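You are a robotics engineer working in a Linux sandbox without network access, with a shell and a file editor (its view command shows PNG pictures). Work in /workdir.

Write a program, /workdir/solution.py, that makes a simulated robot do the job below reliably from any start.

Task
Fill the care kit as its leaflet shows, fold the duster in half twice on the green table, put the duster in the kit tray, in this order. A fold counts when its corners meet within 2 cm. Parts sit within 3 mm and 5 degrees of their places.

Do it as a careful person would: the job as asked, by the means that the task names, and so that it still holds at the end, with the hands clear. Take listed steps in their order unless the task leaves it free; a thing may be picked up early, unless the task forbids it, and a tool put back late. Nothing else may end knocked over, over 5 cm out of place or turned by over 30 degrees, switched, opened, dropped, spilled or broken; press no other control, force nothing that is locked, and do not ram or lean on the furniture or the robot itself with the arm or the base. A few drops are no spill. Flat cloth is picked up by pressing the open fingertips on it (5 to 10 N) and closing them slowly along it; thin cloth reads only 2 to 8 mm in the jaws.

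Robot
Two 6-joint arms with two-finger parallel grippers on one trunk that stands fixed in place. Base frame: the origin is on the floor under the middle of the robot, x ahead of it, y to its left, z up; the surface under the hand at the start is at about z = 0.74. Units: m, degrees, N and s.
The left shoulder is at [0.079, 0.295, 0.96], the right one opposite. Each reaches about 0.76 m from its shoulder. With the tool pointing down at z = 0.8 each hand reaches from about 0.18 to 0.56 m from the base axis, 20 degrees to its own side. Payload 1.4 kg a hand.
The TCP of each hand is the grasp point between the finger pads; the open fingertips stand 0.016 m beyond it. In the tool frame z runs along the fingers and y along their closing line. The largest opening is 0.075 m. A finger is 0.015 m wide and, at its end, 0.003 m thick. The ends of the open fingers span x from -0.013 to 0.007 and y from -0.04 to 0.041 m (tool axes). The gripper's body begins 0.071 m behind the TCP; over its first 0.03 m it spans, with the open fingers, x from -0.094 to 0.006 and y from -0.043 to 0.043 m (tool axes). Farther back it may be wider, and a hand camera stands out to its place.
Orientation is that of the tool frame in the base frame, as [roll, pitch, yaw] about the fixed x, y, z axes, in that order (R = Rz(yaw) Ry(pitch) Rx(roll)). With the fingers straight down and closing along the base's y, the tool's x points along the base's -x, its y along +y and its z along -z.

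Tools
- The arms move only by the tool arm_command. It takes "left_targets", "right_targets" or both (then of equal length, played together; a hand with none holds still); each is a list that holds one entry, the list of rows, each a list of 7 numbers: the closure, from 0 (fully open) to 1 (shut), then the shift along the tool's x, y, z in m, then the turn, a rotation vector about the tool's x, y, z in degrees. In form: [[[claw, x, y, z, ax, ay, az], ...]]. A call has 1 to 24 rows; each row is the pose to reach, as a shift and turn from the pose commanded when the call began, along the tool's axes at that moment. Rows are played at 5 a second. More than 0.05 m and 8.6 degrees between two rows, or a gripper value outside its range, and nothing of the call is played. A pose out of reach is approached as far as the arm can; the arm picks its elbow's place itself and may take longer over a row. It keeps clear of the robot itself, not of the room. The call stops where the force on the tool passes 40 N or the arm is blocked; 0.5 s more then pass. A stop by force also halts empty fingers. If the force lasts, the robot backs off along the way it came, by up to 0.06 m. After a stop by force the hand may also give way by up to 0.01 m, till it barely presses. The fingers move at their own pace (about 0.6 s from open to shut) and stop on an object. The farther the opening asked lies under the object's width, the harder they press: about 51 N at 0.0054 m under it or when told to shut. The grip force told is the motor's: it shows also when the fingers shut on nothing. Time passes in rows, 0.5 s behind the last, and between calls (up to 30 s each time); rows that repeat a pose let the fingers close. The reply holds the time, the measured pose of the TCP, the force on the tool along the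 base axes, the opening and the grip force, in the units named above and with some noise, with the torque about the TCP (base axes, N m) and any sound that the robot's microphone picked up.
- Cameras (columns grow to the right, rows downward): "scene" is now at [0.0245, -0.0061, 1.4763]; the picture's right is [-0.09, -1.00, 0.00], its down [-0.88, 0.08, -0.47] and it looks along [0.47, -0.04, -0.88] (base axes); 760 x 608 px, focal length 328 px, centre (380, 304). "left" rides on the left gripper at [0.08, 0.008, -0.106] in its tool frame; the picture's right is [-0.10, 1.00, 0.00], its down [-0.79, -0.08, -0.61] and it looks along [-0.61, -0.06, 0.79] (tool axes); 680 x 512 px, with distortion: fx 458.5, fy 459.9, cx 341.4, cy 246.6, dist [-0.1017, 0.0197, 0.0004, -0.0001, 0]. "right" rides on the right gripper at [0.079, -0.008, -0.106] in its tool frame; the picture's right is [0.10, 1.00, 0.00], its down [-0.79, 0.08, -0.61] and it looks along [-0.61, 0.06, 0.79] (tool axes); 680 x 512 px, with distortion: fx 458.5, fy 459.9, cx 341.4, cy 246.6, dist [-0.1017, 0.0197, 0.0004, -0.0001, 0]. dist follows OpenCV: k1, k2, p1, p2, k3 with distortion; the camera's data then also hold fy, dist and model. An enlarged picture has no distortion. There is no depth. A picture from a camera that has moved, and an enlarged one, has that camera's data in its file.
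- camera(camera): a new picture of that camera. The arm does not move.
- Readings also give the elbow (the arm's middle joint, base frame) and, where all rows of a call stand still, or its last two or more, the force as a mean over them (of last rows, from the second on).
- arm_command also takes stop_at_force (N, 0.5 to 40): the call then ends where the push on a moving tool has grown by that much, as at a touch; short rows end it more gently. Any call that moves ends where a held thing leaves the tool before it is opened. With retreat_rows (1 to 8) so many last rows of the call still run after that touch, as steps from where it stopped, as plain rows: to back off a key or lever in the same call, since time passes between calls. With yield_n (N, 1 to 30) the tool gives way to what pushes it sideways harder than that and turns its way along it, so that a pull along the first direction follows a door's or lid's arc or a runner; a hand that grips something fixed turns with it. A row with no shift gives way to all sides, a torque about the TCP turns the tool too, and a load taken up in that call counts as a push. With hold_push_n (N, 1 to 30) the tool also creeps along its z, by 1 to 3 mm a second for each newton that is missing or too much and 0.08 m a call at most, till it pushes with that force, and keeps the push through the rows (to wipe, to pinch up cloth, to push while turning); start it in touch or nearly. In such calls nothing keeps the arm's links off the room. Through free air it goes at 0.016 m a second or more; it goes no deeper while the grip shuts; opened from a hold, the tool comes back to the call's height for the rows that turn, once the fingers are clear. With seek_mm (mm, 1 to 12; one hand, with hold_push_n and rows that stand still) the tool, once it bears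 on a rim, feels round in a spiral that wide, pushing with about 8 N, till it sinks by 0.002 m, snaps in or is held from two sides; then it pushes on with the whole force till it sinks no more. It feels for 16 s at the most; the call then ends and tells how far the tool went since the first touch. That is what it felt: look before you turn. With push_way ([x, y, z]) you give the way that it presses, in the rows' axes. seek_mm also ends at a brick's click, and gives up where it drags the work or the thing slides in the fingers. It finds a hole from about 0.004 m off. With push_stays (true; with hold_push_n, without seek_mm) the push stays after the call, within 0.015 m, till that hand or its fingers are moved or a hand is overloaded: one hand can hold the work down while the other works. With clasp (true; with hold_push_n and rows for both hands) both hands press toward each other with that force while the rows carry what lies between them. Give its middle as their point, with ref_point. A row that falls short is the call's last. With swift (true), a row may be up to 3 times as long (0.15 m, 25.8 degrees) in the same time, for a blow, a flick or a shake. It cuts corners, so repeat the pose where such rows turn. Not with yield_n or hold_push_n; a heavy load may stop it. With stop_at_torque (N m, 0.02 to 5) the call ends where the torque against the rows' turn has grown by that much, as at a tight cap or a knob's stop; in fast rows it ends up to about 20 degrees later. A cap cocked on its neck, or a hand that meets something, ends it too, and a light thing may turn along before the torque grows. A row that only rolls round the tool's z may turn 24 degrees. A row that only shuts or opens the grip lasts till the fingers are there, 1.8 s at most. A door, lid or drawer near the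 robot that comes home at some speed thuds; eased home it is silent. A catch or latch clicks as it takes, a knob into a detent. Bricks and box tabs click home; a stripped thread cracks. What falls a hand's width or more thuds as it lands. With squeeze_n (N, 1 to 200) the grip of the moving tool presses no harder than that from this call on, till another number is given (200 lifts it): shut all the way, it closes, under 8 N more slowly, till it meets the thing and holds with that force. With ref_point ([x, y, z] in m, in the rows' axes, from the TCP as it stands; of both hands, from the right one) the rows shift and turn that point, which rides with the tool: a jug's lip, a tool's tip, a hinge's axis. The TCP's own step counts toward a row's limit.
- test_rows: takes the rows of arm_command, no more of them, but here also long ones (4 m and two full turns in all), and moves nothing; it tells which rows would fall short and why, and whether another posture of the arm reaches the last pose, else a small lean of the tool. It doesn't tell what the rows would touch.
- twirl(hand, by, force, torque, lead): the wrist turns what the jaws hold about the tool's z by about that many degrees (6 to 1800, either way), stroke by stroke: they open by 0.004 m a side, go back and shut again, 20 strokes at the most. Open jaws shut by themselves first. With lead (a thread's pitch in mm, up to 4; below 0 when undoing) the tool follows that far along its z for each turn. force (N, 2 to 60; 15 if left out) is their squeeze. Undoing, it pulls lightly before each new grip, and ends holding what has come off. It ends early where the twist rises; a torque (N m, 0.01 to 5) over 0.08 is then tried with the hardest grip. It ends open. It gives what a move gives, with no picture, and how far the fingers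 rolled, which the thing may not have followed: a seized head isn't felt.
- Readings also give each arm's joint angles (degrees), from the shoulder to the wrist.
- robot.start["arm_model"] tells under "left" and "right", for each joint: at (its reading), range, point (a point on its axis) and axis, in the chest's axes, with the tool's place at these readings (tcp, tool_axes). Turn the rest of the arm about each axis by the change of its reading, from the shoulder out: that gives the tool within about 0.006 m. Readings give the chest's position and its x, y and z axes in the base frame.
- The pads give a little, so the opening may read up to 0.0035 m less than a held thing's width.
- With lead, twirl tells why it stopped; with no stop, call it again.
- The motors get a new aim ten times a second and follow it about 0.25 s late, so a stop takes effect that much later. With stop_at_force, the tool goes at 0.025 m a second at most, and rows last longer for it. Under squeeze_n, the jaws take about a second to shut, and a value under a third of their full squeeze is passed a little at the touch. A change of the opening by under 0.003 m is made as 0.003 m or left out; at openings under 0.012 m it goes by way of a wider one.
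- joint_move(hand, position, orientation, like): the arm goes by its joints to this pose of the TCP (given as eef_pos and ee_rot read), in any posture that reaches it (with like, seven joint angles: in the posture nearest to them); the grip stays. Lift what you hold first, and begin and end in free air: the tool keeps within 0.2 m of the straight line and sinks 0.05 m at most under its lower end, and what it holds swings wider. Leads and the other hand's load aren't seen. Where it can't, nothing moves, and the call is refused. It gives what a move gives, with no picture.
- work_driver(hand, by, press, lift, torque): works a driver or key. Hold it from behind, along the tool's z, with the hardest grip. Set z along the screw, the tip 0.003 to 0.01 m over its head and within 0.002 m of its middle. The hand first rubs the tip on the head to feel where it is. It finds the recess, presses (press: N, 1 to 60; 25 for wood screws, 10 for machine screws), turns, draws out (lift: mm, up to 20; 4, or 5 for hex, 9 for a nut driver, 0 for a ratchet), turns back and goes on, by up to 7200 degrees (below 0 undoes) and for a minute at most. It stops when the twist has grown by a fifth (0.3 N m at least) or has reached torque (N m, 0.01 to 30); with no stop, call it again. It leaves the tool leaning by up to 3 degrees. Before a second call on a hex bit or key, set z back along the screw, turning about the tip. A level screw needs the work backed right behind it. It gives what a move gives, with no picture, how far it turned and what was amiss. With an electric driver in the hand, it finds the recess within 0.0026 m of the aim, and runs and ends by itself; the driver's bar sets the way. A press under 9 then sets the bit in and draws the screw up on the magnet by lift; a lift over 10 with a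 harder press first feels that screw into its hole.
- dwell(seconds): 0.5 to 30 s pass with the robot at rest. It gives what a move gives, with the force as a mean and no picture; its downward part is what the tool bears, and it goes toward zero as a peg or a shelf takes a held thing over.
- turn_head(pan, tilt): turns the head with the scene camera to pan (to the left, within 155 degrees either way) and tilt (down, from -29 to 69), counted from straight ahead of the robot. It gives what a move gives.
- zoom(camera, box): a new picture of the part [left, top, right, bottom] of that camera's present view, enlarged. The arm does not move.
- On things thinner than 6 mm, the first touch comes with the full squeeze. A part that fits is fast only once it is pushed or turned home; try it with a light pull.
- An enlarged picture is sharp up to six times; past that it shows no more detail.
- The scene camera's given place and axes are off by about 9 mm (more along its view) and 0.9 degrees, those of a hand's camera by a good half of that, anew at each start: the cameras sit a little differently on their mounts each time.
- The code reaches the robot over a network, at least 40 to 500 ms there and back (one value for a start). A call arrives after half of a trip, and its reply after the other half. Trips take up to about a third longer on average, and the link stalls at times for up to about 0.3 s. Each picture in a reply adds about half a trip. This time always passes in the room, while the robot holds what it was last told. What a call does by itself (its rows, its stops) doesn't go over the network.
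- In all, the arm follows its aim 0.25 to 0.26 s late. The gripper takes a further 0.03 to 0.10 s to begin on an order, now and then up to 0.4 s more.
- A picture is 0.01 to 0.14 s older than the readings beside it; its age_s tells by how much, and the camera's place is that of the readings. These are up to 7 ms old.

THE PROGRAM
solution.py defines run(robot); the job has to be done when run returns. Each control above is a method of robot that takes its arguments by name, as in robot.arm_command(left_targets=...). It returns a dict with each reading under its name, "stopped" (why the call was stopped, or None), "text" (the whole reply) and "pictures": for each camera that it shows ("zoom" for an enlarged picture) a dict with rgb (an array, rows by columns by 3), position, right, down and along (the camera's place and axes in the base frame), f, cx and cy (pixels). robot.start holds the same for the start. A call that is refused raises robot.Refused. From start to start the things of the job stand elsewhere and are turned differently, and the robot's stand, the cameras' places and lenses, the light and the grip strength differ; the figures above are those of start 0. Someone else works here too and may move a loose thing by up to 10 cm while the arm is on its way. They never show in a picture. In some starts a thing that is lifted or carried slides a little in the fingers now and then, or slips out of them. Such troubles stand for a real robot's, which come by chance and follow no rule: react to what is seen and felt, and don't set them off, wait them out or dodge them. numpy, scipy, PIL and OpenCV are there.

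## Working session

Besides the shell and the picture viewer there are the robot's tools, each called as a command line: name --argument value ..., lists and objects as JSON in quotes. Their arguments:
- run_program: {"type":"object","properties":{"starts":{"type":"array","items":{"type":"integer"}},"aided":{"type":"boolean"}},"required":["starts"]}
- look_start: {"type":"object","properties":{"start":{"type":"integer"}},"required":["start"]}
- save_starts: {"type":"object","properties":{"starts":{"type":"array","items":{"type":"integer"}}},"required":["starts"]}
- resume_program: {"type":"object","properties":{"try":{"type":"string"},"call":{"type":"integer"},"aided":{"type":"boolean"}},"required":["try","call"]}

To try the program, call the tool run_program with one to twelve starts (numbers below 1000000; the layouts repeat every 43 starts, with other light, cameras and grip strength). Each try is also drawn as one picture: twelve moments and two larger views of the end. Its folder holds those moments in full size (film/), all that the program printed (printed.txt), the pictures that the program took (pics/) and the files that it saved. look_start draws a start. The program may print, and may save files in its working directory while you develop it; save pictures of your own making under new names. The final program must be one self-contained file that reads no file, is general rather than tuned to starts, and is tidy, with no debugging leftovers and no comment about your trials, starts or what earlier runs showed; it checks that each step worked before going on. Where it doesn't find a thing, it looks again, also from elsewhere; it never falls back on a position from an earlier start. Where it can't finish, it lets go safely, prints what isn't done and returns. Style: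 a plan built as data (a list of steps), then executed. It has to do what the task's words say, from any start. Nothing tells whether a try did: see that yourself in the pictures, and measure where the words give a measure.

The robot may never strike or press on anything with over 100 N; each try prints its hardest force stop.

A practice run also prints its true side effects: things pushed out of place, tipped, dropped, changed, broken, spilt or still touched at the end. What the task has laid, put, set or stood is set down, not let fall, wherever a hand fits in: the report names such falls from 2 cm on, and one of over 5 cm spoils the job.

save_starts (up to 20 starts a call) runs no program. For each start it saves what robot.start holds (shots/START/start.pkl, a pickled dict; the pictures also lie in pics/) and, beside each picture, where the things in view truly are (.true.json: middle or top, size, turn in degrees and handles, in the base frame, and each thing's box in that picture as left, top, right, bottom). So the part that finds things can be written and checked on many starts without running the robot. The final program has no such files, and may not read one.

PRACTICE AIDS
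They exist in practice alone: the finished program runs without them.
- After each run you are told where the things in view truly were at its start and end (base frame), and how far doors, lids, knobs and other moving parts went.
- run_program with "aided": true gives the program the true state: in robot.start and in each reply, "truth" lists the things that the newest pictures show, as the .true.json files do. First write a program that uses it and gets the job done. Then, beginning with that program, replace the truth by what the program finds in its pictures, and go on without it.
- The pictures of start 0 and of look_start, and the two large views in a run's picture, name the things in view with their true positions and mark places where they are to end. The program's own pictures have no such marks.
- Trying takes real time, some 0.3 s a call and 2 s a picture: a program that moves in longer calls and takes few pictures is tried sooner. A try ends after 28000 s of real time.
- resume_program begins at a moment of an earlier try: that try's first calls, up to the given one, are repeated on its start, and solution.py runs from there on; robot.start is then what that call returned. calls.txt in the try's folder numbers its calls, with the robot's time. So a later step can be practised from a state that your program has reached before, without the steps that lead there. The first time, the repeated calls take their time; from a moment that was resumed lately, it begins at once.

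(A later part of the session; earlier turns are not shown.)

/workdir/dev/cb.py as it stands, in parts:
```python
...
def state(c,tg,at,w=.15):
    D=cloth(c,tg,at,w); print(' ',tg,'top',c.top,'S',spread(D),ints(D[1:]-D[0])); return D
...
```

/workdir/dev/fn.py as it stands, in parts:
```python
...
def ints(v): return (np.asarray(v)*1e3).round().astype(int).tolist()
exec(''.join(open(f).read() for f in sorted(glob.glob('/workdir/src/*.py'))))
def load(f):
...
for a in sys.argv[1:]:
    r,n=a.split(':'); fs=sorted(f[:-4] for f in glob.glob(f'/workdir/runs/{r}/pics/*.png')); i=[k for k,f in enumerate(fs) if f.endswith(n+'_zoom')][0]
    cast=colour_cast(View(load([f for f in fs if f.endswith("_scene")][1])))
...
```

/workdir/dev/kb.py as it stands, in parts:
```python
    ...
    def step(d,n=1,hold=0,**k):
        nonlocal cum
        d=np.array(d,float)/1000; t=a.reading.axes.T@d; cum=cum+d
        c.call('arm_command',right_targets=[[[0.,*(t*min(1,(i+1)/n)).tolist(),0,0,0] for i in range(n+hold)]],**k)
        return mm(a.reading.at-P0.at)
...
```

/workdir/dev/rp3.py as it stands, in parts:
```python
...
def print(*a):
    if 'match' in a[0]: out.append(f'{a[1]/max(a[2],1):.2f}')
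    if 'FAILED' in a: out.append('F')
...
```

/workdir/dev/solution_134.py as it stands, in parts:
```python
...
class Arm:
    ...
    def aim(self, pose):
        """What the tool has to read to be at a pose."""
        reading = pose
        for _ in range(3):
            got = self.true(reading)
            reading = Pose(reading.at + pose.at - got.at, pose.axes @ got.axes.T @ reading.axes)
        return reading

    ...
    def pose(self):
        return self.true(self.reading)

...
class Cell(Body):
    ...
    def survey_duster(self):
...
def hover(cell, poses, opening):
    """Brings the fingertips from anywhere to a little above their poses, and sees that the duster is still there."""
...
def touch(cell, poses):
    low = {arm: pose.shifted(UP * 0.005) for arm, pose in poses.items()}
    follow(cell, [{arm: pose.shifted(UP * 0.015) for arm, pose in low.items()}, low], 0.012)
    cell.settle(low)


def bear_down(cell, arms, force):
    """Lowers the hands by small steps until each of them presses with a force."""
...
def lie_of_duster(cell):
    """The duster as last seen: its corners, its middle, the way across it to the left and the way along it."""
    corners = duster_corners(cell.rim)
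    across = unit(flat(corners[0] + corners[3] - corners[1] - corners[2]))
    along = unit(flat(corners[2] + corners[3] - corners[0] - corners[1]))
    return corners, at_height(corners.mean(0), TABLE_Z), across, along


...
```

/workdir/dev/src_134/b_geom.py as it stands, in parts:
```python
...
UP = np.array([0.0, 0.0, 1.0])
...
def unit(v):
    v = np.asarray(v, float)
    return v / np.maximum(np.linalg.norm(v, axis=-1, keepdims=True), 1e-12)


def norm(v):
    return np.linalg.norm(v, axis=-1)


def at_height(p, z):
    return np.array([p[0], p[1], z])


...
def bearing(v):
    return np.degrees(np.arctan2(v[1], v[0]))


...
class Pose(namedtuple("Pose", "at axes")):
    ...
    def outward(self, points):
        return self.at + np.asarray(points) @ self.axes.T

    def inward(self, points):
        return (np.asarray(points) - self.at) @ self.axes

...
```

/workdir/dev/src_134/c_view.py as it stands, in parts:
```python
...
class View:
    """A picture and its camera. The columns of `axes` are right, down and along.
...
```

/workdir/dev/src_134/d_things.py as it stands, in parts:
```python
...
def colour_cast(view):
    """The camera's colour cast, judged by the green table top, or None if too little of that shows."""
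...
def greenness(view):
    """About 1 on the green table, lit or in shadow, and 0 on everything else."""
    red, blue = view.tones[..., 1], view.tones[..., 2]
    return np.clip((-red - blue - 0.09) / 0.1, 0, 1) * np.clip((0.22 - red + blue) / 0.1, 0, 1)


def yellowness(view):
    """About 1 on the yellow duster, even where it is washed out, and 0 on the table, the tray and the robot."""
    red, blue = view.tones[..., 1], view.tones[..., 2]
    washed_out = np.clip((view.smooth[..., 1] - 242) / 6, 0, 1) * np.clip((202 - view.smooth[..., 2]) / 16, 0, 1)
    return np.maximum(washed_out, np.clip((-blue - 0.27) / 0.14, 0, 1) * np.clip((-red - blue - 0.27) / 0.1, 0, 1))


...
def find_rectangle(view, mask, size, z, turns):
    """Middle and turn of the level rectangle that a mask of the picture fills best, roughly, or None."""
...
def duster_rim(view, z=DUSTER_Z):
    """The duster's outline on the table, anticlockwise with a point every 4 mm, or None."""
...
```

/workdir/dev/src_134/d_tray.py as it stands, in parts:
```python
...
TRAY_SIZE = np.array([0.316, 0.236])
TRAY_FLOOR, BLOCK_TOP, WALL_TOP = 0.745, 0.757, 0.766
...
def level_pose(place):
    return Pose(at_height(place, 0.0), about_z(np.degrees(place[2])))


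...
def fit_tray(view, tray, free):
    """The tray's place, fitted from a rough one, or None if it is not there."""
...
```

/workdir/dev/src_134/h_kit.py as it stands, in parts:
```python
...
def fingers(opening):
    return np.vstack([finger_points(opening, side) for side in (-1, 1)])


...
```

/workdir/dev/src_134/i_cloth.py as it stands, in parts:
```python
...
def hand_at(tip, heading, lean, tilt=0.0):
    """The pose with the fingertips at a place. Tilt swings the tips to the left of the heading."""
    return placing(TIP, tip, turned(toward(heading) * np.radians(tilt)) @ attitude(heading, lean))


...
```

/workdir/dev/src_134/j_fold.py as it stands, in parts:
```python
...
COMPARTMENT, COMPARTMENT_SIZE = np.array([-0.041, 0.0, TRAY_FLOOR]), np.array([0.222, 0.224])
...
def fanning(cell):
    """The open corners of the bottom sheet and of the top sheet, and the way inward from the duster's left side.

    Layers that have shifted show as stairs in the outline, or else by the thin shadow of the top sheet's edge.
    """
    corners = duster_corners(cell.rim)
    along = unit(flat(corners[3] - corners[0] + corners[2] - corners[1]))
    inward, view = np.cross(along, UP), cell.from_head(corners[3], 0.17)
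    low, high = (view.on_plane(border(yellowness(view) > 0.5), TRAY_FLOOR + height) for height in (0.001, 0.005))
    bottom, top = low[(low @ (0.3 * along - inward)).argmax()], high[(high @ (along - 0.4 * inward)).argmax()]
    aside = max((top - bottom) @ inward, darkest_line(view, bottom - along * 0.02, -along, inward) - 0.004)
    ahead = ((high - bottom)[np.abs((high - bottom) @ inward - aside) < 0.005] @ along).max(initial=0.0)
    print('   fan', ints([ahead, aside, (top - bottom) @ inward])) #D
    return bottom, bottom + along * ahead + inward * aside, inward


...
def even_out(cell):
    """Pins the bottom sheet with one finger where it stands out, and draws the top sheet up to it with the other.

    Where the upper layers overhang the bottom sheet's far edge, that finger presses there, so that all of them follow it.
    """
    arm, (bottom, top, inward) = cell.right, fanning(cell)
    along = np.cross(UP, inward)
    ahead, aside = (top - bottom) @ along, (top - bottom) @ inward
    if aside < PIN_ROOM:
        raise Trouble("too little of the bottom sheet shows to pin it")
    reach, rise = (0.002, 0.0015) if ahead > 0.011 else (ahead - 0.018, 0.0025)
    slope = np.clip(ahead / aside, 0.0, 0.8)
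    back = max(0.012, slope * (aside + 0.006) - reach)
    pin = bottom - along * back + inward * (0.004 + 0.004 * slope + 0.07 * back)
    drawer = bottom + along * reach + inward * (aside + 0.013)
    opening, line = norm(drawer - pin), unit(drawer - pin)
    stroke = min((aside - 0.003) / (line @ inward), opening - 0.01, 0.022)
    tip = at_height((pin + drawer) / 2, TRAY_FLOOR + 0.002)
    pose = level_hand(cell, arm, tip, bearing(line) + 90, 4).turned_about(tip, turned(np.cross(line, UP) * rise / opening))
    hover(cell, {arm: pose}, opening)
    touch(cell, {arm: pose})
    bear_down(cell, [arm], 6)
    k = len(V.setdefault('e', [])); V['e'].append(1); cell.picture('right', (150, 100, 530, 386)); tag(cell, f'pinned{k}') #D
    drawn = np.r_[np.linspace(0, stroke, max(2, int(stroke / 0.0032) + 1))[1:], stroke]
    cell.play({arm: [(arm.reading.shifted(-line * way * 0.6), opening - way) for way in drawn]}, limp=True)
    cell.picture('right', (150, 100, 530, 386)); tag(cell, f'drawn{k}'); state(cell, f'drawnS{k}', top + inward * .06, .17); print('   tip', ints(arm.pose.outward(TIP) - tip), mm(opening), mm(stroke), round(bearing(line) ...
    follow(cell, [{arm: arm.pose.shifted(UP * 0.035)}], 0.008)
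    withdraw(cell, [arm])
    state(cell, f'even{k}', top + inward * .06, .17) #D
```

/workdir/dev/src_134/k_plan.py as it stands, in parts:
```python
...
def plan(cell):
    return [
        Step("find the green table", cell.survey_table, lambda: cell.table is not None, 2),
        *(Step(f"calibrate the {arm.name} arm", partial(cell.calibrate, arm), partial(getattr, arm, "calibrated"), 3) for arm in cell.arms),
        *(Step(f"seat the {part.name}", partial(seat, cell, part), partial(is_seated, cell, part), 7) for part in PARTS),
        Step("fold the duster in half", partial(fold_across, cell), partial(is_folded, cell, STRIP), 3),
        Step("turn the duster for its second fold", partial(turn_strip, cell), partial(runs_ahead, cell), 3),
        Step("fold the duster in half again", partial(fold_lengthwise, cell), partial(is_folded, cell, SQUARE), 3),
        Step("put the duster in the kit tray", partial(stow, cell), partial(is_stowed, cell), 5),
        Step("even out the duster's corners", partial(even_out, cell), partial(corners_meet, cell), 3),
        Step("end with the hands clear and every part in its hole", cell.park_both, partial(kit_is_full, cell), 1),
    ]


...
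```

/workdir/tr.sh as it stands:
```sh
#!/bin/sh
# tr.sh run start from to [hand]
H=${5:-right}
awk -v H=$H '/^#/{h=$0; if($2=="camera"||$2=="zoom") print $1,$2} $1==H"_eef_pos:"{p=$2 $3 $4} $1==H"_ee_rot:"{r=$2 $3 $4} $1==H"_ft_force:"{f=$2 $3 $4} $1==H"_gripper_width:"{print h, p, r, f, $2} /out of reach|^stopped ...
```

View /workdir/pics/m.png

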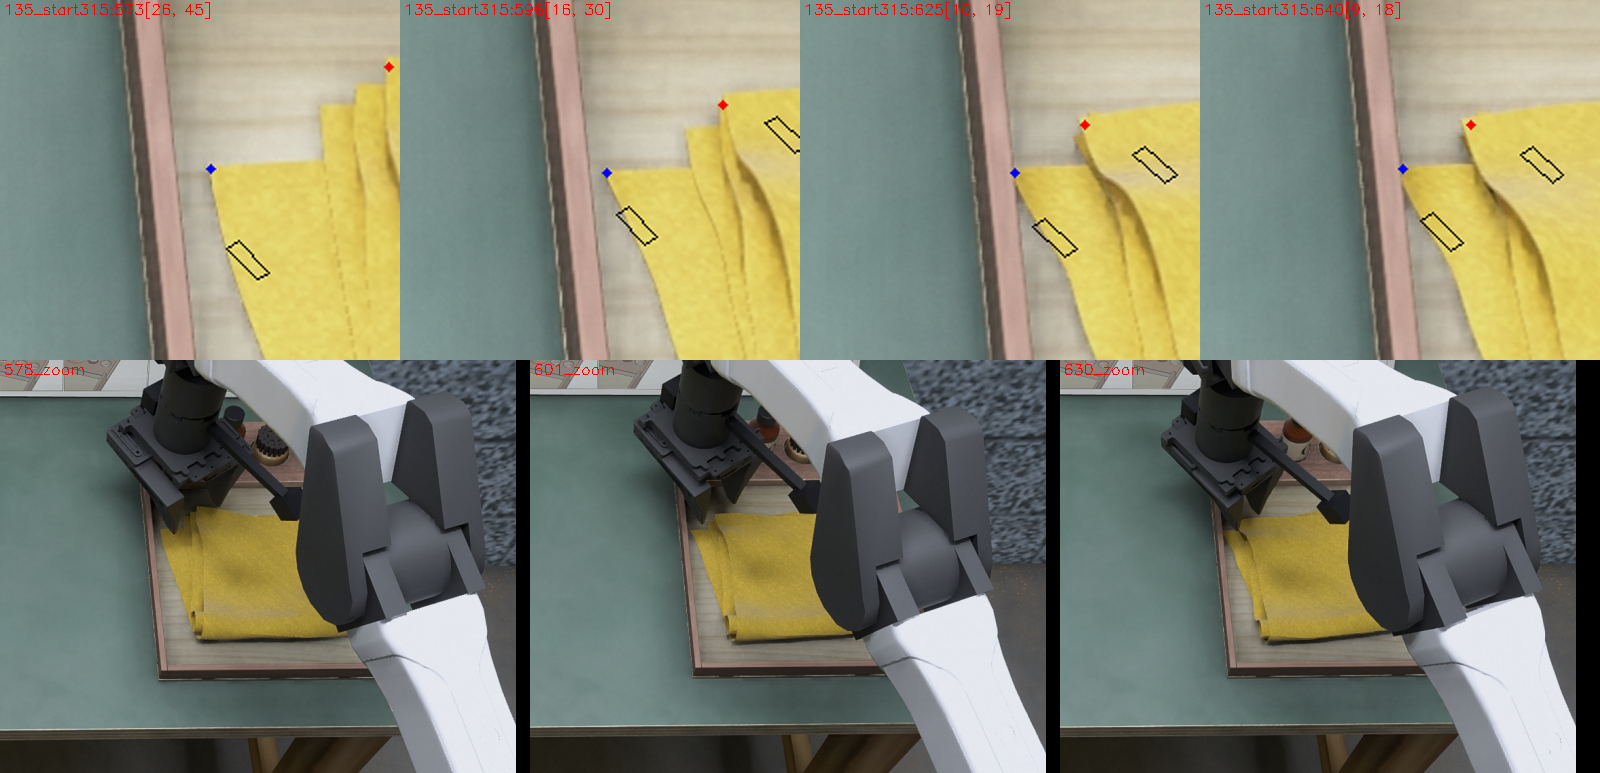

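```bash
cd /workdir && ./tr.sh 135 315 526 595 | cut -c1-150; grep -n "^#58[6-9] " -A0 runs/135_start315/replies.txt | cut -c1-300; grep -n "def clearance" -A28 src/*.py; grep -n "^HAND\b\|^HAND =" -A4 src/*.py; grep -n "WALL_TOP\|TRAY_SIZE *=" src/*.py | head
```

```text
src/h_kit.py:13:def clearance(cell, points, but=None):
src/h_kit.py-14-    """How far points keep from the robot's stand, the leaflet, the tray's walls and the parts."""
src/h_kit.py-15-    x, y, z = points.T
src/h_kit.py-16-    gaps = [np.maximum(x - STAND_FRONT, z - STAND_TOP),
src/h_kit.py-17-            np.maximum(cell.table[0] + 0.08 + (z - TABLE_Z) / 4 - x, y - cell.leaflet - 0.005),
src/h_kit.py-18-            gap_to_box(level_pose(cell.tray).inward(points), (*-TRAY_SIZE / 2, 0.0), (BLOCK_FRONT + WALL, TRAY_SIZE[1] / 2, WALL_TOP))]
src/h_kit.py-19-    for part, pose in cell.parts.items():
src/h_kit.py-20-        if part is not but:
src/h_kit.py-21-            tops = [low for _, low, _ in part.drums[1:]] + [part.drums[-1][2]]
src/h_kit.py-22-            gaps += [gap_to_drum(pose.inward(points), radius, top) for (radius, _, _), top in zip(part.drums, tops)]
src/h_kit.py-23-    return min(gap.min() for gap in gaps)
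src/h_kit.py-24-
src/h_kit.py-25-
src/h_kit.py-26-def grasp_pose(arm, where, part, grasp):
src/h_kit.py-27-    """The tool's pose for a part. One that lies on its side is taken near its top."""
src/h_kit.py-28-    spot = where.at if stands(where) else where.outward([part.drums[0][0], 0.0, min(0.038, part.drums[0][2])])
src/h_kit.py-29-    pose = placing(PAD, spot, attitude(arm.heading_to(spot) + grasp.turn, grasp.lean))
src/h_kit.py-30-    return pose.shifted(UP * (spot[2] + grasp.tips - pose.outward(fingers(0.0))[:, 2].min()))
src/h_kit.py-31-
src/h_kit.py-32-
src/h_kit.py-33-def room_for(arm, pose):
src/h_kit.py-34-    """What a pose leaves of the arm's reach and of the hand's height over the table."""
src/h_kit.py-35-    return min(arm.leeway(pose) - 0.006, pose.outward(HAND)[:, 2].min() - TABLE_Z)
src/h_kit.py-36-
src/h_kit.py-37-
src/h_kit.py-38-def best_grasp(cell, arm, where, part, opening, grasps):
src/h_kit.py-39-    """The grasp that leaves the most room for the hand and its arm, or None. Of equal ones, the plainest that has not missed."""
src/h_kit.py-40-    def worth(grasp):
src/h_kit.py-41-        pose = grasp_pose(arm, where, part, grasp)
src/e_arm.py:35:HAND = np.vstack([box_points((-0.094, -0.05, -0.101), (0.006, 0.05, -0.071), 0.015),
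src/e_arm.py-36-                  box_points((0.068, -0.028, -0.137), (0.108, 0.028, -0.097), 0.01),
src/e_arm.py-37-                  box_points((0.0, -0.02, -0.16), (0.07, 0.02, -0.11), 0.02),
src/e_arm.py-38-                  box_points((-0.075, -0.035, -0.2), (-0.01, 0.035, -0.1), 0.02)])
src/e_arm.py-39-
src/d_tray.py:3:TRAY_SIZE = np.array([0.316, 0.236])
src/d_tray.py:4:TRAY_FLOOR, BLOCK_TOP, WALL_TOP = 0.745, 0.757, 0.766
src/d_tray.py:45:    edges += [segment((-x + WALL, -y + WALL, WALL_TOP), (-x + WALL, y - WALL, WALL_TOP), 20)]
src/d_tray.py:48:                  segment((-x + WALL, side * (y - WALL), WALL_TOP), (BLOCK_FRONT, side * (y - WALL), WALL_TOP), 20)]
src/h_kit.py:18:            gap_to_box(level_pose(cell.tray).inward(points), (*-TRAY_SIZE / 2, 0.0), (BLOCK_FRONT + WALL, TRAY_SIZE[1] / 2, WALL_TOP))]
src/k_plan.py:28:        floor = WALL_TOP if clearance(cell, at_height(cell.right.pose.at, TABLE_Z)[None]) < 0.02 else TABLE_Zawk: fatal: cannot open file `/workdir/runs/135_start315/replies.txt' for reading: No such file or directory
grep: runs/135_start315/replies.txt: No such file or directory
```

```bash
cd /workdir && ls runs/135_start315 runs/134_start306 runs/132_start300 | head -40; grep -n "def fingers" -A12 src/*.py; for n in 578 601 630; do cat runs/135_start315/pics/${n}_zoom.json | tr -d ' \n' | cut -c1-400; echo; done
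```

```text
runs/132_start300:
calls.txt
film
film.png
pics
printed.txt
solution.py

runs/134_start306:
calls.txt
film
film.png
pics
printed.txt
solution.py

runs/135_start315:
calls.txt
film
film.png
pics
printed.txt
solution.py
src/h_kit.py:9:def fingers(opening):
src/h_kit.py-10-    return np.vstack([finger_points(opening, side) for side in (-1, 1)])
src/h_kit.py-11-
src/h_kit.py-12-
src/h_kit.py-13-def clearance(cell, points, but=None):
src/h_kit.py-14-    """How far points keep from the robot's stand, the leaflet, the tray's walls and the parts."""
src/h_kit.py-15-    x, y, z = points.T
src/h_kit.py-16-    gaps = [np.maximum(x - STAND_FRONT, z - STAND_TOP),
src/h_kit.py-17-            np.maximum(cell.table[0] + 0.08 + (z - TABLE_Z) / 4 - x, y - cell.leaflet - 0.005),
src/h_kit.py-18-            gap_to_box(level_pose(cell.tray).inward(points), (*-TRAY_SIZE / 2, 0.0), (BLOCK_FRONT + WALL, TRAY_SIZE[1] / 2, WALL_TOP))]
src/h_kit.py-19-    for part, pose in cell.parts.items():
src/h_kit.py-20-        if part is not but:
src/h_kit.py-21-            tops = [low for _, low, _ in part.drums[1:]] + [part.drums[-1][2]]
{"position":[0.0347,-0.0,1.4865],"right":[0.0,-1.0,0.0],"down":[-0.8088,0.0,-0.5881],"along":[0.5881,0.0,-0.8088],"f":1236.3,"cx":55.7,"cy":239.5,"age_s":0.018}

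{"position":[0.0347,-0.0,1.4865],"right":[0.0,-1.0,0.0],"down":[-0.8088,0.0,-0.5881],"along":[0.5881,0.0,-0.8088],"f":1231.8,"cx":62.4,"cy":236.1,"age_s":0.025}

{"position":[0.0347,-0.0,1.4865],"right":[-0.0001,-1.0,0.0],"down":[-0.8088,0.0,-0.5881],"along":[0.5881,0.0,-0.8088],"f":1231.8,"cx":69.8,"cy":236.1,"age_s":0.038}
```

```bash
cd /workdir && cat mk.sh; for f in dev/ka.py dev/cb.py dev/wa.py dev/wc.py dev/wv.py; do echo "=== $f"; cat $f; done; grep -n "def finger_points" -A12 src/*.py; sed -n 515,530p runs/135_start315/calls.txt
```

```text
#!/bin/sh
cd /workdir; cat src/*.py dev/devx.py "$@" > solution.py; python3 -m py_compile solution.py
=== dev/ka.py

def truth_of(c,part,at):
    T=[t for t in c.robot.truth if t['name']==part.name.replace('dark ','').replace('light ','')]
    if not T: return None
    t=min(T,key=lambda t:norm((to_map(c,t['centre'])-at)[:2])); p=to_map(c,t['centre']); p[2]=t['foot_top_z'][0]
    return 'err',mm(at-p),t['tilt']
def ready(robot):
    s=layout(robot); path=f'/workdir/dev/cal/{s}_{sig(robot.start)}.pkl'
    if os.path.exists(path) and not FRESH:
        c=restore(robot,path); c.left.opening=c.right.opening=WIDEST; c.park(c.left); c.park(c.right); c.call('turn_head',pan=0,tilt=HEAD_TILT)
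    else:
        c=setup(robot); dump(c,path[:-4])
    c.x0=c.table[0]-.308; return c,s
import os
FRESH=False; WRONG=np.zeros(3)
def tag(c,t): open('tags.txt','a').write(f"{t} {c.robot.pics}\n")
def topple(c,part,turn):
    c.survey_kit(part); arm=c.left
    load=pick_up(c,arm,part,best_grasp(c,arm,c.parts[part],part,opening_for(part,.011),[g for g in upright_grasps(part) if g.tips==max(part.tips)]))
    spot=at_height(c.rim[0].mean(0)+[-.03,0,0],.741); carry(c,arm,load,holding(arm,load,spot))
    p=Pose(spot+UP*.045,attitude(turn,-5)); q=p.carrying(load.held)
    if q.axes[2,2]>.85: p=Pose(p.at,attitude(turn,-25))
    p=p.shifted(UP*(.743-part_points(part,p.carrying(load.held))[:,2].min())); go(c,arm,[p.shifted(UP*.015),p],.01); let_go_of(c,arm,load,.02); print('TOPPLED')
def experiment(robot):
    global WRONG
    c,s=ready(robot); WRONG=np.array({30:(.003,0,0)}.get(s,(0,0,0)))
    for part in PARTS:
        print('PART',part.name,robot.n,robot.pics); tag(c,part.name.split()[0])
        turn={(0,'dark'):0,(0,'light'):-70,(8,'oil'):-30,(8,'light'):20}.get((s,part.name.split()[0]))
        if turn is not None: topple(c,part,turn)
        seat_part(c,part)

KEEP=[]
def keep(c,a,view,seen):
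    KEEP.append(dict(pic=c.robot.pics,arm=a.name,eye=view.eye,axes=view.axes,tool=tuple(seen or a.pose),ok=seen is not None,width=a.width,tray=c.tray,parts={p.name:tuple(v) for p,v in c.parts.items()},load=c.loads.get(a) and (c.loads[a].part.name,tuple(c.loads[a].held))))
    pickle.dump(KEEP,open('keep.pkl','wb'))

def sig(S): return int(S['pictures']['scene']['rgb'][:200].mean())
=== dev/cb.py

V={}; NEAR,FAR=[0,3],[1,2]
def ints(v): return str((np.asarray(v)*1e3).round().astype(int).tolist()).replace(' ','')
def spread(C): return mm(max(norm(p-q) for p in C for q in C))
def cloth(c,tg,at=None,w=.25):
    T=shot(c,c.rim[0].mean(0) if at is None else at,w); t=[t for t in T if t['name']=='duster'][0]; c.top=round((t['top_z']-.74)*1e3); c.open=t['lies_open']; tag(c,tg)
    return to_map(c,t['own_corners'])
def state(c,tg,at,w=.15):
    D=cloth(c,tg,at,w); print(' ',tg,'top',c.top,'S',spread(D),ints(D[1:]-D[0])); return D
def ready_cloth(robot):
    c,s=ready(robot); c.survey_tray(); c.seated=set(PARTS); c.parts={p:standing(hole_floor(c.tray,p)) for p in PARTS}; return c,s
def rel(D,o,n,u): return ints(np.c_[(D-o)@n,(D-o)@u,D[:,2]-o[2]])
def shape(c):
    c.survey_duster(); P=c.rim[0][:,:2].astype(np.float32); K=duster_corners(c.rim); (x,y),(a,b),t=cv2.minAreaRect(P*1000)
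    return f'sides {ints(norm(K-np.roll(K,-1,0)))} box {a:.0f}x{b:.0f} fill {cv2.contourArea(P*1000)/a/b:.2f} at {x:.0f},{y:.0f}'
def gaps(c,tg):
    s=shape(c); C=cloth(c,tg); print(tg,'GAPS',ints((C[3]-C[0])[:2]),ints((C[2]-C[1])[:2]),'angle',round(bearing(C[1]+C[2]-C[0]-C[3])),s)
def whole(c):
    fold_across(c); gaps(c,'fold1'); turn_strip(c); gaps(c,'turned')
    fold_lengthwise(c); print(shape(c)); state(c,'FOLD2',c.rim[0].mean(0),.13)
    stow(c); print(shape(c)); T=level_pose(c.tray); state(c,'TRAY',T.outward(COMPARTMENT),.17); P=T.inward(c.rim[0])-COMPARTMENT; print('  in tray',ints(P.min(0)[:2]),ints(P.max(0)[:2]))
=== dev/wa.py

def report(c,step):
    a=step.aim; print('STEP',a,c.robot.n); tag(c,a.split()[-1] if 'seat' in a else 'step')
    if a.endswith('in half'): gaps(c,'fold1')
    if a.startswith('turn'): gaps(c,'turned')
    if a.endswith('again'): state(c,'FOLD2',c.rim[0].mean(0),.13)
    if a.startswith('put'): T=level_pose(c.tray); D=state(c,'TRAY',T.outward(COMPARTMENT),.17); print('  corner',ints(T.inward(D.mean(0))-COMPARTMENT))
def experiment(robot):
    if CLOTH_ONLY: c,s=ready_cloth(robot); c.survey_duster(); steps=plan(c)[8:13]
    else: c=Cell(robot); c.true_table=[t for t in robot.start['truth'] if t['name']=='green table'][0]['top']; steps=plan(c); print('layout',layout(robot))
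    V.update(VARIANT(layout(robot))); print('V',V)
    for step in steps:
        ok=carry_out(c,step)
        if not ok: print('FAILED',step.aim)
        report(c,step)
        if step.aim.startswith('seat the light'): dump(c,'kit')
        if not ok: break
CLOTH_ONLY=False; VARIANT=lambda s:{}
=== dev/wc.py
CLOTH_ONLY=True
=== dev/wv.py
VARIANT=lambda s:dict(pre=.006,off=.075,ok=.012,hem={0:.029,10:.034,14:.034,22:.029,28:.034,9:.029}[s],rise={0:.0015,10:.0015,14:.0025,22:.0025,28:.0015,9:.0025}[s])
src/e_arm.py:23:def finger_points(opening, side):
src/e_arm.py-24-    """Points all over one finger, in the tool frame."""
src/e_arm.py-25-    z = np.r_[np.arange(0.016, -0.02, -0.004), np.arange(-0.02, -0.072, -0.0085)]
src/e_arm.py-26-    thick, back, front = (np.interp(-z, -FINGER[:, 0], column) for column in FINGER.T[1:])
src/e_arm.py-27-    return np.vstack([np.c_[back + (front - back) * a, side * (opening / 2 + thick * b), z]
src/e_arm.py-28-                      for a in np.linspace(0, 1, 6) for b in (0, 1)])
src/e_arm.py-29-
src/e_arm.py-30-
src/e_arm.py-31-def box_points(low, high, pitch=0.012):
src/e_arm.py-32-    return np.stack(np.meshgrid(*(np.linspace(a, b, 2 + int((b - a) / pitch)) for a, b in zip(low, high))), -1).reshape(-1, 3)
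src/e_arm.py-33-
src/e_arm.py-34-
src/e_arm.py-35-HAND = np.vstack([box_points((-0.094, -0.05, -0.101), (0.006, 0.05, -0.071), 0.015),
515 685.6 s arm_command
516 687.3 s arm_command
517 690.3 s arm_command
518 702.1 s arm_command
519 704.1 s arm_command
520 705.1 s arm_command
521 708.2 s arm_command
522 708.3 s zoom
523 708.8 s zoom
524 709.1 s camera
525 709.2 s zoom
526 709.5 s camera
527 709.6 s zoom
528 709.9 s zoom
529 710.1 s zoom
530 711.2 s arm_command
```

```bash
cd /workdir && cat src/g_cell.py
```

```text
# ---------------------------------------------------------------- the workplace

HEAD_TILT = 54
HEAD_WAYS = (0, HEAD_TILT), (0, HEAD_TILT + 8), (10, HEAD_TILT), (-10, HEAD_TILT)
# Where each hand looks at the duster from: ahead and outward of its middle, height, turn and lean.
SIGHTS = ((-0.10, 0.04, 0.97, 0, 0), (-0.03, 0.0, 0.93, 35, 10), (-0.14, 0.10, 0.89, 0, 28), (0.03, 0.10, 0.90, -30, 20),
          (0.08, 0.03, 0.88, 0, 30), (-0.06, -0.10, 0.88, 0, 14), (-0.10, 0.02, 0.88, -35, 4))


class Cell(Body):
    """The robot with what it knows of its table."""

    def __init__(self, robot):
        super().__init__(robot)
        self.head = self.table = self.rim = self.tray = self.leaflet = None
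        self.parts, self.seated, self.loads, self.misses = {}, set(), {}, []
        self.mount, self.casts = np.zeros(6), {}

    def from_head(self, at=None, half_width=0.28):
        """A picture from the head, whole or enlarged about a point."""
        box = None
        if at is not None:
            half = np.array([1.0, 0.8]) * half_width * 1000 * self.head.pixels_per_mm(at)
            middle = np.clip(self.head.project(at), half, self.head.size - half)
            box = np.r_[middle - half, middle + half]
        return View(self.picture("scene", box), self.casts["scene"]).nudged(self.mount)

    def from_hand(self, arm, box=None):
        """A picture from a hand at rest, in the place that its readings give."""
        self.call("dwell", seconds=0.5)
        picture = self.picture(arm.name, box)
        if self.casts.get(arm.name) is None and box is None:
            self.casts[arm.name] = colour_cast(View(picture))
        return View(picture, self.casts.get(arm.name))

    def survey_table(self):
        self.park_both()
        for pan, tilt in HEAD_WAYS:
            self.call("turn_head", pan=pan, tilt=tilt)
            picture = self.picture("scene")
            self.casts["scene"] = colour_cast(View(picture))
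            self.head, self.mount = View(picture, self.casts["scene"]), np.zeros(6)
            place = find_rectangle(self.head, greenness(self.head), TABLE_SIZE, TABLE_Z, 20)
            if place is None:
                continue
            close = [self.from_head(at_height(place, TABLE_Z) + (x, y, 0)) for x in (-0.16, 0.16) for y in (0.25, -0.25)]
            table, mount, matching = fit_table(self.head, close, place)
            if matching > 120:
                self.table, self.mount, self.head = table, mount, self.head.nudged(mount)
                return
        raise Trouble("the green table was not found")

    def looks_round(self):
        """Gives the caller a first look and then further ones, each with the head turned another way."""
        self.park_both()
        yield
        for pan, tilt in HEAD_WAYS[::-1]:
            self.call("turn_head", pan=pan, tilt=tilt)
            self.head = self.from_head()
            yield

    def survey_duster(self):
        for _ in self.looks_round():
            rough = duster_rim(self.from_head())
            rim = rough and duster_rim(self.from_head(rough[0].mean(0), 0.27))
            if rim is not None:
                self.rim = rim
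                return
        raise Trouble("the duster was not found")

    def unhidden(self, view, free=None, but=None):
        """The mask without the pixels that known parts cover."""
        free = np.ones(view.size[::-1], np.float32) if free is None else free
        for part, pose in self.parts.items():
            if part is not but and (pose.at - view.eye) @ view.axes[:, 2] > 0.05:
                free = masked(view, free, part_points(part, pose), 2)
        return free

    def survey_tray(self):
        """Finds the tray, and with it the parts that sit in it. Returns a close picture of it."""
        for _ in self.looks_round():
            wide = self.from_head(at_height(self.table, TABLE_Z), 0.55)
            rough = find_rectangle(wide, (1 - greenness(wide)) * (1 - yellowness(wide)), TRAY_SIZE, BLOCK_TOP, 44)
            if rough is None:
                continue
            view = self.from_head(at_height(rough, BLOCK_TOP) + (0.02, 0, 0), 0.2)
            self.parts = {part: standing(hole_floor(rough, part)) for part in self.seated}
            tray = fit_tray(view, rough, self.unhidden(view))
            if tray is not None:
                self.tray, self.leaflet = tray, leaflet_end(wide, self.table)
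                self.parts = {part: standing(hole_floor(tray, part)) for part in self.seated}
                return view
        raise Trouble("the kit tray was not found")

    def sits_in_hole(self, view, part):
        hole = hole_floor(self.tray, part)
        pose = find_part(view, sunk(part), spots_round(hole, 0.014, 0.014, 0.001), self.unhidden(view, but=part), least=0.38)
        print('   sits', part.name, pose is not None and mm(pose.at - hole)) #D
        return pose is not None and norm(pose.at - hole) < 0.0045

    def search(self, view, part, free=None, fallen=False):
        """Looks for a part in a picture, on the table and in the tray."""
        spots = spots_round(at_height(self.table, TABLE_Z), *TABLE_SIZE / 2, 0.003 if fallen else 0.002)
        in_tray = level_pose(self.tray).inward(spots)
        on_tray = (np.abs(in_tray[:, :2]) < TRAY_SIZE / 2).all(1)
        spots[on_tray, 2] = np.where(in_tray[on_tray, 0] > BLOCK_FRONT, BLOCK_TOP, TRAY_FLOOR)
        room = (spots[:, 1] > self.leaflet) | (spots[:, 0] < self.table[0] + 0.09)
        for other, pose in self.parts.items():
            room &= norm((spots - pose.at)[:, :2]) > other.drums[0][0] + part.drums[0][0] - 0.004
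        attitudes = [about_z(turn) @ ON_ITS_SIDE for turn in range(0, 360, 12)] if fallen else [UPRIGHT]
        pose = find_part(view, part, spots[room] + UP * part.drums[0][0] * fallen, self.unhidden(view, free), attitudes)
        if pose is not None:
            self.parts[part] = pose

    def views_of_table(self):
        """Ever closer pictures of the table, from the head and then from the hands, each with its mask."""
        middle = at_height(self.table, TABLE_Z)
        for x, y, half_width in ((-0.05, 0.22, 0.37), (-0.12, -0.2, 0.28), (-0.14, 0.2, 0.3), (0.1, 0.28, 0.26)):
            yield self.from_head(middle + (x, y, 0), half_width), None
        for arm, x, y in ((self.left, -0.2, 0.3), (self.left, 0.0, 0.3), (self.left, -0.2, 0.05), (self.right, -0.2, -0.2)):
            self.travel(arm, arm.drawn_in(Pose(middle + (x - 0.08, y, 0.23), attitude(0, 0))))
            view = self.sight(arm)[0]
            free = arm.free_of_hand(view)
            self.park(arm)
            yield view, free

    def survey_kit(self, wanted):
        """Finds tray, duster and parts anew; for a wanted part that doesn't show, looks again from elsewhere."""
        if self.sits_in_hole(self.survey_tray(), wanted):
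            self.seated.add(wanted)
            self.parts[wanted] = standing(hole_floor(self.tray, wanted))
            return
        self.survey_duster()
        for count, (view, free) in enumerate(self.views_of_table()):
            for part in PARTS:
                if part not in self.parts:
                    self.search(view, part, free)
            if wanted not in self.parts and count:
                self.search(view, wanted, free, fallen=True)
            if wanted in self.parts:
                return
        raise Trouble(f"the {wanted.name} was not found on the table")

    def landmarks(self, eye):
        points, tangents = table_edges(self.table)
        open_side = (points[:, 0] < self.table[0]) | (points[:, 1] > self.table[1] + 0.2)
        edges = [self.rim, (points[open_side], tangents[open_side])]
        return joined(edges if self.tray is None else edges + [tray_edges(self.tray)])

    def sight(self, arm, edges=None, carried=None):
        """A picture from a hand in its true place, and the tool's pose by the known edges in it, or None."""
        def fit(view, prior):
            free = self.unhidden(view, arm.free_of_hand(view))
            if carried is not None:
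                free = masked(view, free, carried, 6)
            return fit_edges(view, prior, edges or self.landmarks(view.eye), free, None if arm.calibrated else self.rim)

        seen = arm.learn(self.from_hand(arm), fit); keep(self, arm, *seen); return seen #D
        return arm.learn(self.from_hand(arm), fit)

    def find_fingertips(self, arm):
        middle = self.rim[0].mean(0)
        for height, back in ((0.88, 0.08), (0.91, 0.1), (0.86, 0.04)):
            self.travel(arm, leaning(arm, np.zeros(3), at_height(middle - back * unit(flat(middle - arm.base)), height)))
            view = self.from_hand(arm, (150, 66, 530, 352))
            pixels = fingertip_pixels(view, view.project(arm.reading.outward(TIP_CORNERS)))
            if pixels is not None:
                return arm.learn_tips(view, pixels)
        raise Trouble(f"the {arm.name} fingertips could not be made out")

    def calibrate(self, arm):
        self.survey_duster()
        self.grip([arm], WIDEST)
        arm.forget()
        self.find_fingertips(arm)
        middle, seen = flat(self.rim[0].mean(0)), []
        for ahead, outward, height, turn, lean in SIGHTS:
            pose = leaning(arm, np.zeros(3), middle + (ahead, outward * arm.side, height), turn * arm.side, lean)
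            if pose is not None:
                self.travel(arm, pose)
                seen.append(self.sight(arm)[1] is not None)
        self.park(arm)
        arm.calibrated = sum(seen) >= max(4, len(seen) - 1)
```

```bash
cd /workdir && cat > dev/lk.py <<'E'
import sys, json, glob, numpy as np, cv2
def mm(v): return (np.asarray(v)*1e3).round(1).tolist()
def ints(v): return (np.asarray(v)*1e3).round().astype(int).tolist()
exec(''.join(open(f).read() for f in sorted(glob.glob('/workdir/src/*.py'))).replace("print('   fan'","0 and print('   fan'"))
def load(f):
    d=json.load(open(f+'.json')); d['rgb']=cv2.imread(f+'.png')[...,::-1]; return d
class C: pass
for r in sys.argv[1:]:
    fs=sorted(f[:-4] for f in glob.glob(f'/workdir/runs/{r}/pics/*.png'))
    cast=colour_cast(View(load([f for f in fs if f.endswith("_scene")][1])))
    last=[i for i,f in enumerate(fs) if f.endswith('_right')][-1]
    wide,close=View(load(fs[last+1]),cast),View(load(fs[last+2]),cast)
    rough=find_rectangle(wide,(1-greenness(wide))*(1-yellowness(wide)),TRAY_SIZE,BLOCK_TOP,44)
    tray=fit_tray(close,rough,np.ones(close.size[::-1],np.float32))
    if tray is None: tray=rough
    for i in [i for i,f in enumerate(fs) if f.endswith('_scene') and i>last][1:]:
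        if i+2>=len(fs) or not fs[i+2].endswith('zoom'): continue
        c=C(); c.rim=duster_rim(View(load(fs[i+1]),cast)); v=View(load(fs[i+2]),cast); c.from_head=lambda *a:v
        b,t,inw=fanning(c); along=np.cross(UP,inw); ahead=(t-b)@along; aside=max((t-b)@inw,1e-4); reach=.002 if ahead>.011 else ahead-.018; slope=np.clip(ahead/aside,0,.8); back=max(.012,slope*(aside+.006)-reach); pin=b-along*back+inw*(.004+.004*slope+.07*back); dr=b+along*reach+inw*(aside+.013); line=unit(dr-pin)
        op=norm(dr-pin); tip=at_height((pin+dr)/2,TRAY_FLOOR+.002); out=[]
        for lean in (4,16):
            P=level_pose(tray).inward(hand_at(tip,bearing(line)+90,lean).outward(fingers(op))); out.append(COMPARTMENT_SIZE[1]/2-P[P[:,2]<WALL_TOP+.002,1].max())
        R=level_pose(tray).inward(c.rim[0])
        print(r,fs[i+2][-8:-5],'fan',ints([ahead,aside]),'corner to wall',ints(.112-level_pose(tray).inward(b)[1]),'finger room',ints(out),'right gap',ints(R[:,1].min()+.112),'acted' if i+3<len(fs) and fs[i+3].endswith('zoom') else '')
E
python3 dev/lk.py $(cd runs; ls -d 134_* 135_*) 2>&1 | grep -v "^   "; grep -n "^FINGER" -A3 src/*.py
```

```text
134_start306 632 fan [10, 17] corner to wall 27 finger room [17, 21] right gap 16 acted
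134_start306 657 fan [3, 10] corner to wall 29 finger room [22, 25] right gap 18 acted
134_start307 547 fan [2, 3] corner to wall 49 finger room [35, 40] right gap 24 acted
134_start308 548 fan [5, 4] corner to wall 45 finger room [32, 38] right gap 10 acted
134_start309 529 fan [3, 4] corner to wall 43 finger room [31, 36] right gap 19 acted
134_start310 598 fan [7, 14] corner to wall 32 finger room [22, 26] right gap 28 acted
134_start310 625 fan [4, 5] corner to wall 32 finger room [19, 24] right gap 29 acted
134_start311 545 fan [5, 3] corner to wall 45 finger room [31, 36] right gap 19 acted
135_start312 530 fan [3, 3] corner to wall 40 finger room [27, 33] right gap 12 acted
135_start313 546 fan [5, 10] corner to wall 36 finger room [27, 31] right gap 19 acted
135_start314 593 fan [3, 5] corner to wall 36 finger room [25, 29] right gap 23 acted
135_start315 573 fan [26, 45] corner to wall 15 finger room [5, 9] right gap 14 acted
135_start315 596 fan [16, 30] corner to wall 11 finger room [0, 5] right gap 21 acted
135_start315 625 fan [10, 19] corner to wall 7 finger room [-3, 2] right gap 24 acted
135_start315 640 fan [9, 18] corner to wall 7 finger room [-2, 2] right gap 24 
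135_start316 550 fan [0, 2] corner to wall 37 finger room [35, 37] right gap 14 acted
135_start317 545 fan [6, 15] corner to wall 24 finger room [16, 20] right gap 11 acted
135_start317 567 fan [5, 10] corner to wall 23 finger room [14, 19] right gap 12 acted
src/e_arm.py:8:FINGERTIP = np.array([0.003, 0.0, 0.016])
src/e_arm.py-9-TIP_CORNERS = np.array([[0.005, -0.0392, 0.016], [0.005, 0.0392, 0.016]])
src/e_arm.py-10-# A finger's sections from its tip back: z, thickness, and x of its two edges.
src/e_arm.py:11:FINGER = np.array([[0.016, 0.0035, -0.004, 0.006], [0.011, 0.0045, -0.011, 0.006],
src/e_arm.py-12-                   [-0.010, 0.0085, -0.030, 0.006], [-0.054, 0.025, -0.074, 0.006], [-0.071, 0.027, -0.094, 0.006]])
src/e_arm.py-13-
src/e_arm.py-14-# What the readings leave out, and how large each part of it may be.
```

```bash
cd /workdir && python3 - <<'E'
p='src/j_fold.py'; s=open(p).read()
s=s.replace('''    Where the upper layers overhang the bottom sheet's far edge, that finger presses there, so that all of them follow it.
    """''','''    Where the upper layers overhang the bottom sheet's far edge, that finger presses there, so that all of them follow it.
    Where the tray's wall leaves the fingers no room, the duster is slid away from it instead.
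    """''')
s=s.replace('''    hover(cell, {arm: pose}, opening)
    touch(cell, {arm: pose})
    bear_down(cell, [arm], 6)
''','''    points = level_pose(cell.tray).inward(pose.outward(fingers(opening)))
    room = COMPARTMENT_SIZE[1] / 2 - points[points[:, 2] < WALL_TOP + 0.002, 1].max()
    print('   room', mm(room)) #D
    if room < 0.001:
        return slide_square(cell, at_height(lie_of_duster(cell)[1], TRAY_FLOOR) + inward * (0.012 - room))
    hover(cell, {arm: pose}, opening)
    touch(cell, {arm: pose})
    bear_down(cell, [arm], 6)
''')
open(p,'w').write(s)
p='src/k_plan.py'; s=open(p).read()
s=s.replace("partial(corners_meet, cell), 3)","partial(corners_meet, cell), 5)")
open(p,'w').write(s)
E
cat > dev/wv.py <<'E'
VARIANT=lambda s:dict(pre={0:.01,9:.002,10:.002,14:.01,22:.002,28:.002}[s],ok=.012)
_report=report
def report(c,step):
    _report(c,step); T=level_pose(c.tray)
    if step.aim.startswith('put'):
        c.survey_duster(); b,t,inw=fanning(c); gap=.112-T.inward(b)[1]; print('  gap',mm(gap))
        slide_square(c,at_height(lie_of_duster(c)[1],TRAY_FLOOR)+T.axes[:,1]*(gap-.003))
        D=state(c,'ATWALL',T.outward(COMPARTMENT),.17); print('  corner',ints(T.inward(D[1])-COMPARTMENT))
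    if step.aim.startswith('even'):
        D=state(c,'END',T.outward(COMPARTMENT),.17); print('  corner',ints(T.inward(D[1])-COMPARTMENT))
_slide=slide_square
def slide_square(c,goal):
    m=at_height(lie_of_duster(c)[1],goal[2]); _slide(c,goal); c.survey_duster(); print('  slid',ints((goal-m)[:2]),ints((lie_of_duster(c)[1]-m)[:2])); state(c,'SLID',c.rim[0].mean(0),.17)
E
./mk.sh dev/ka.py dev/cb.py dev/wa.py dev/wc.py dev/wv.py
```

```text
(no output)
```

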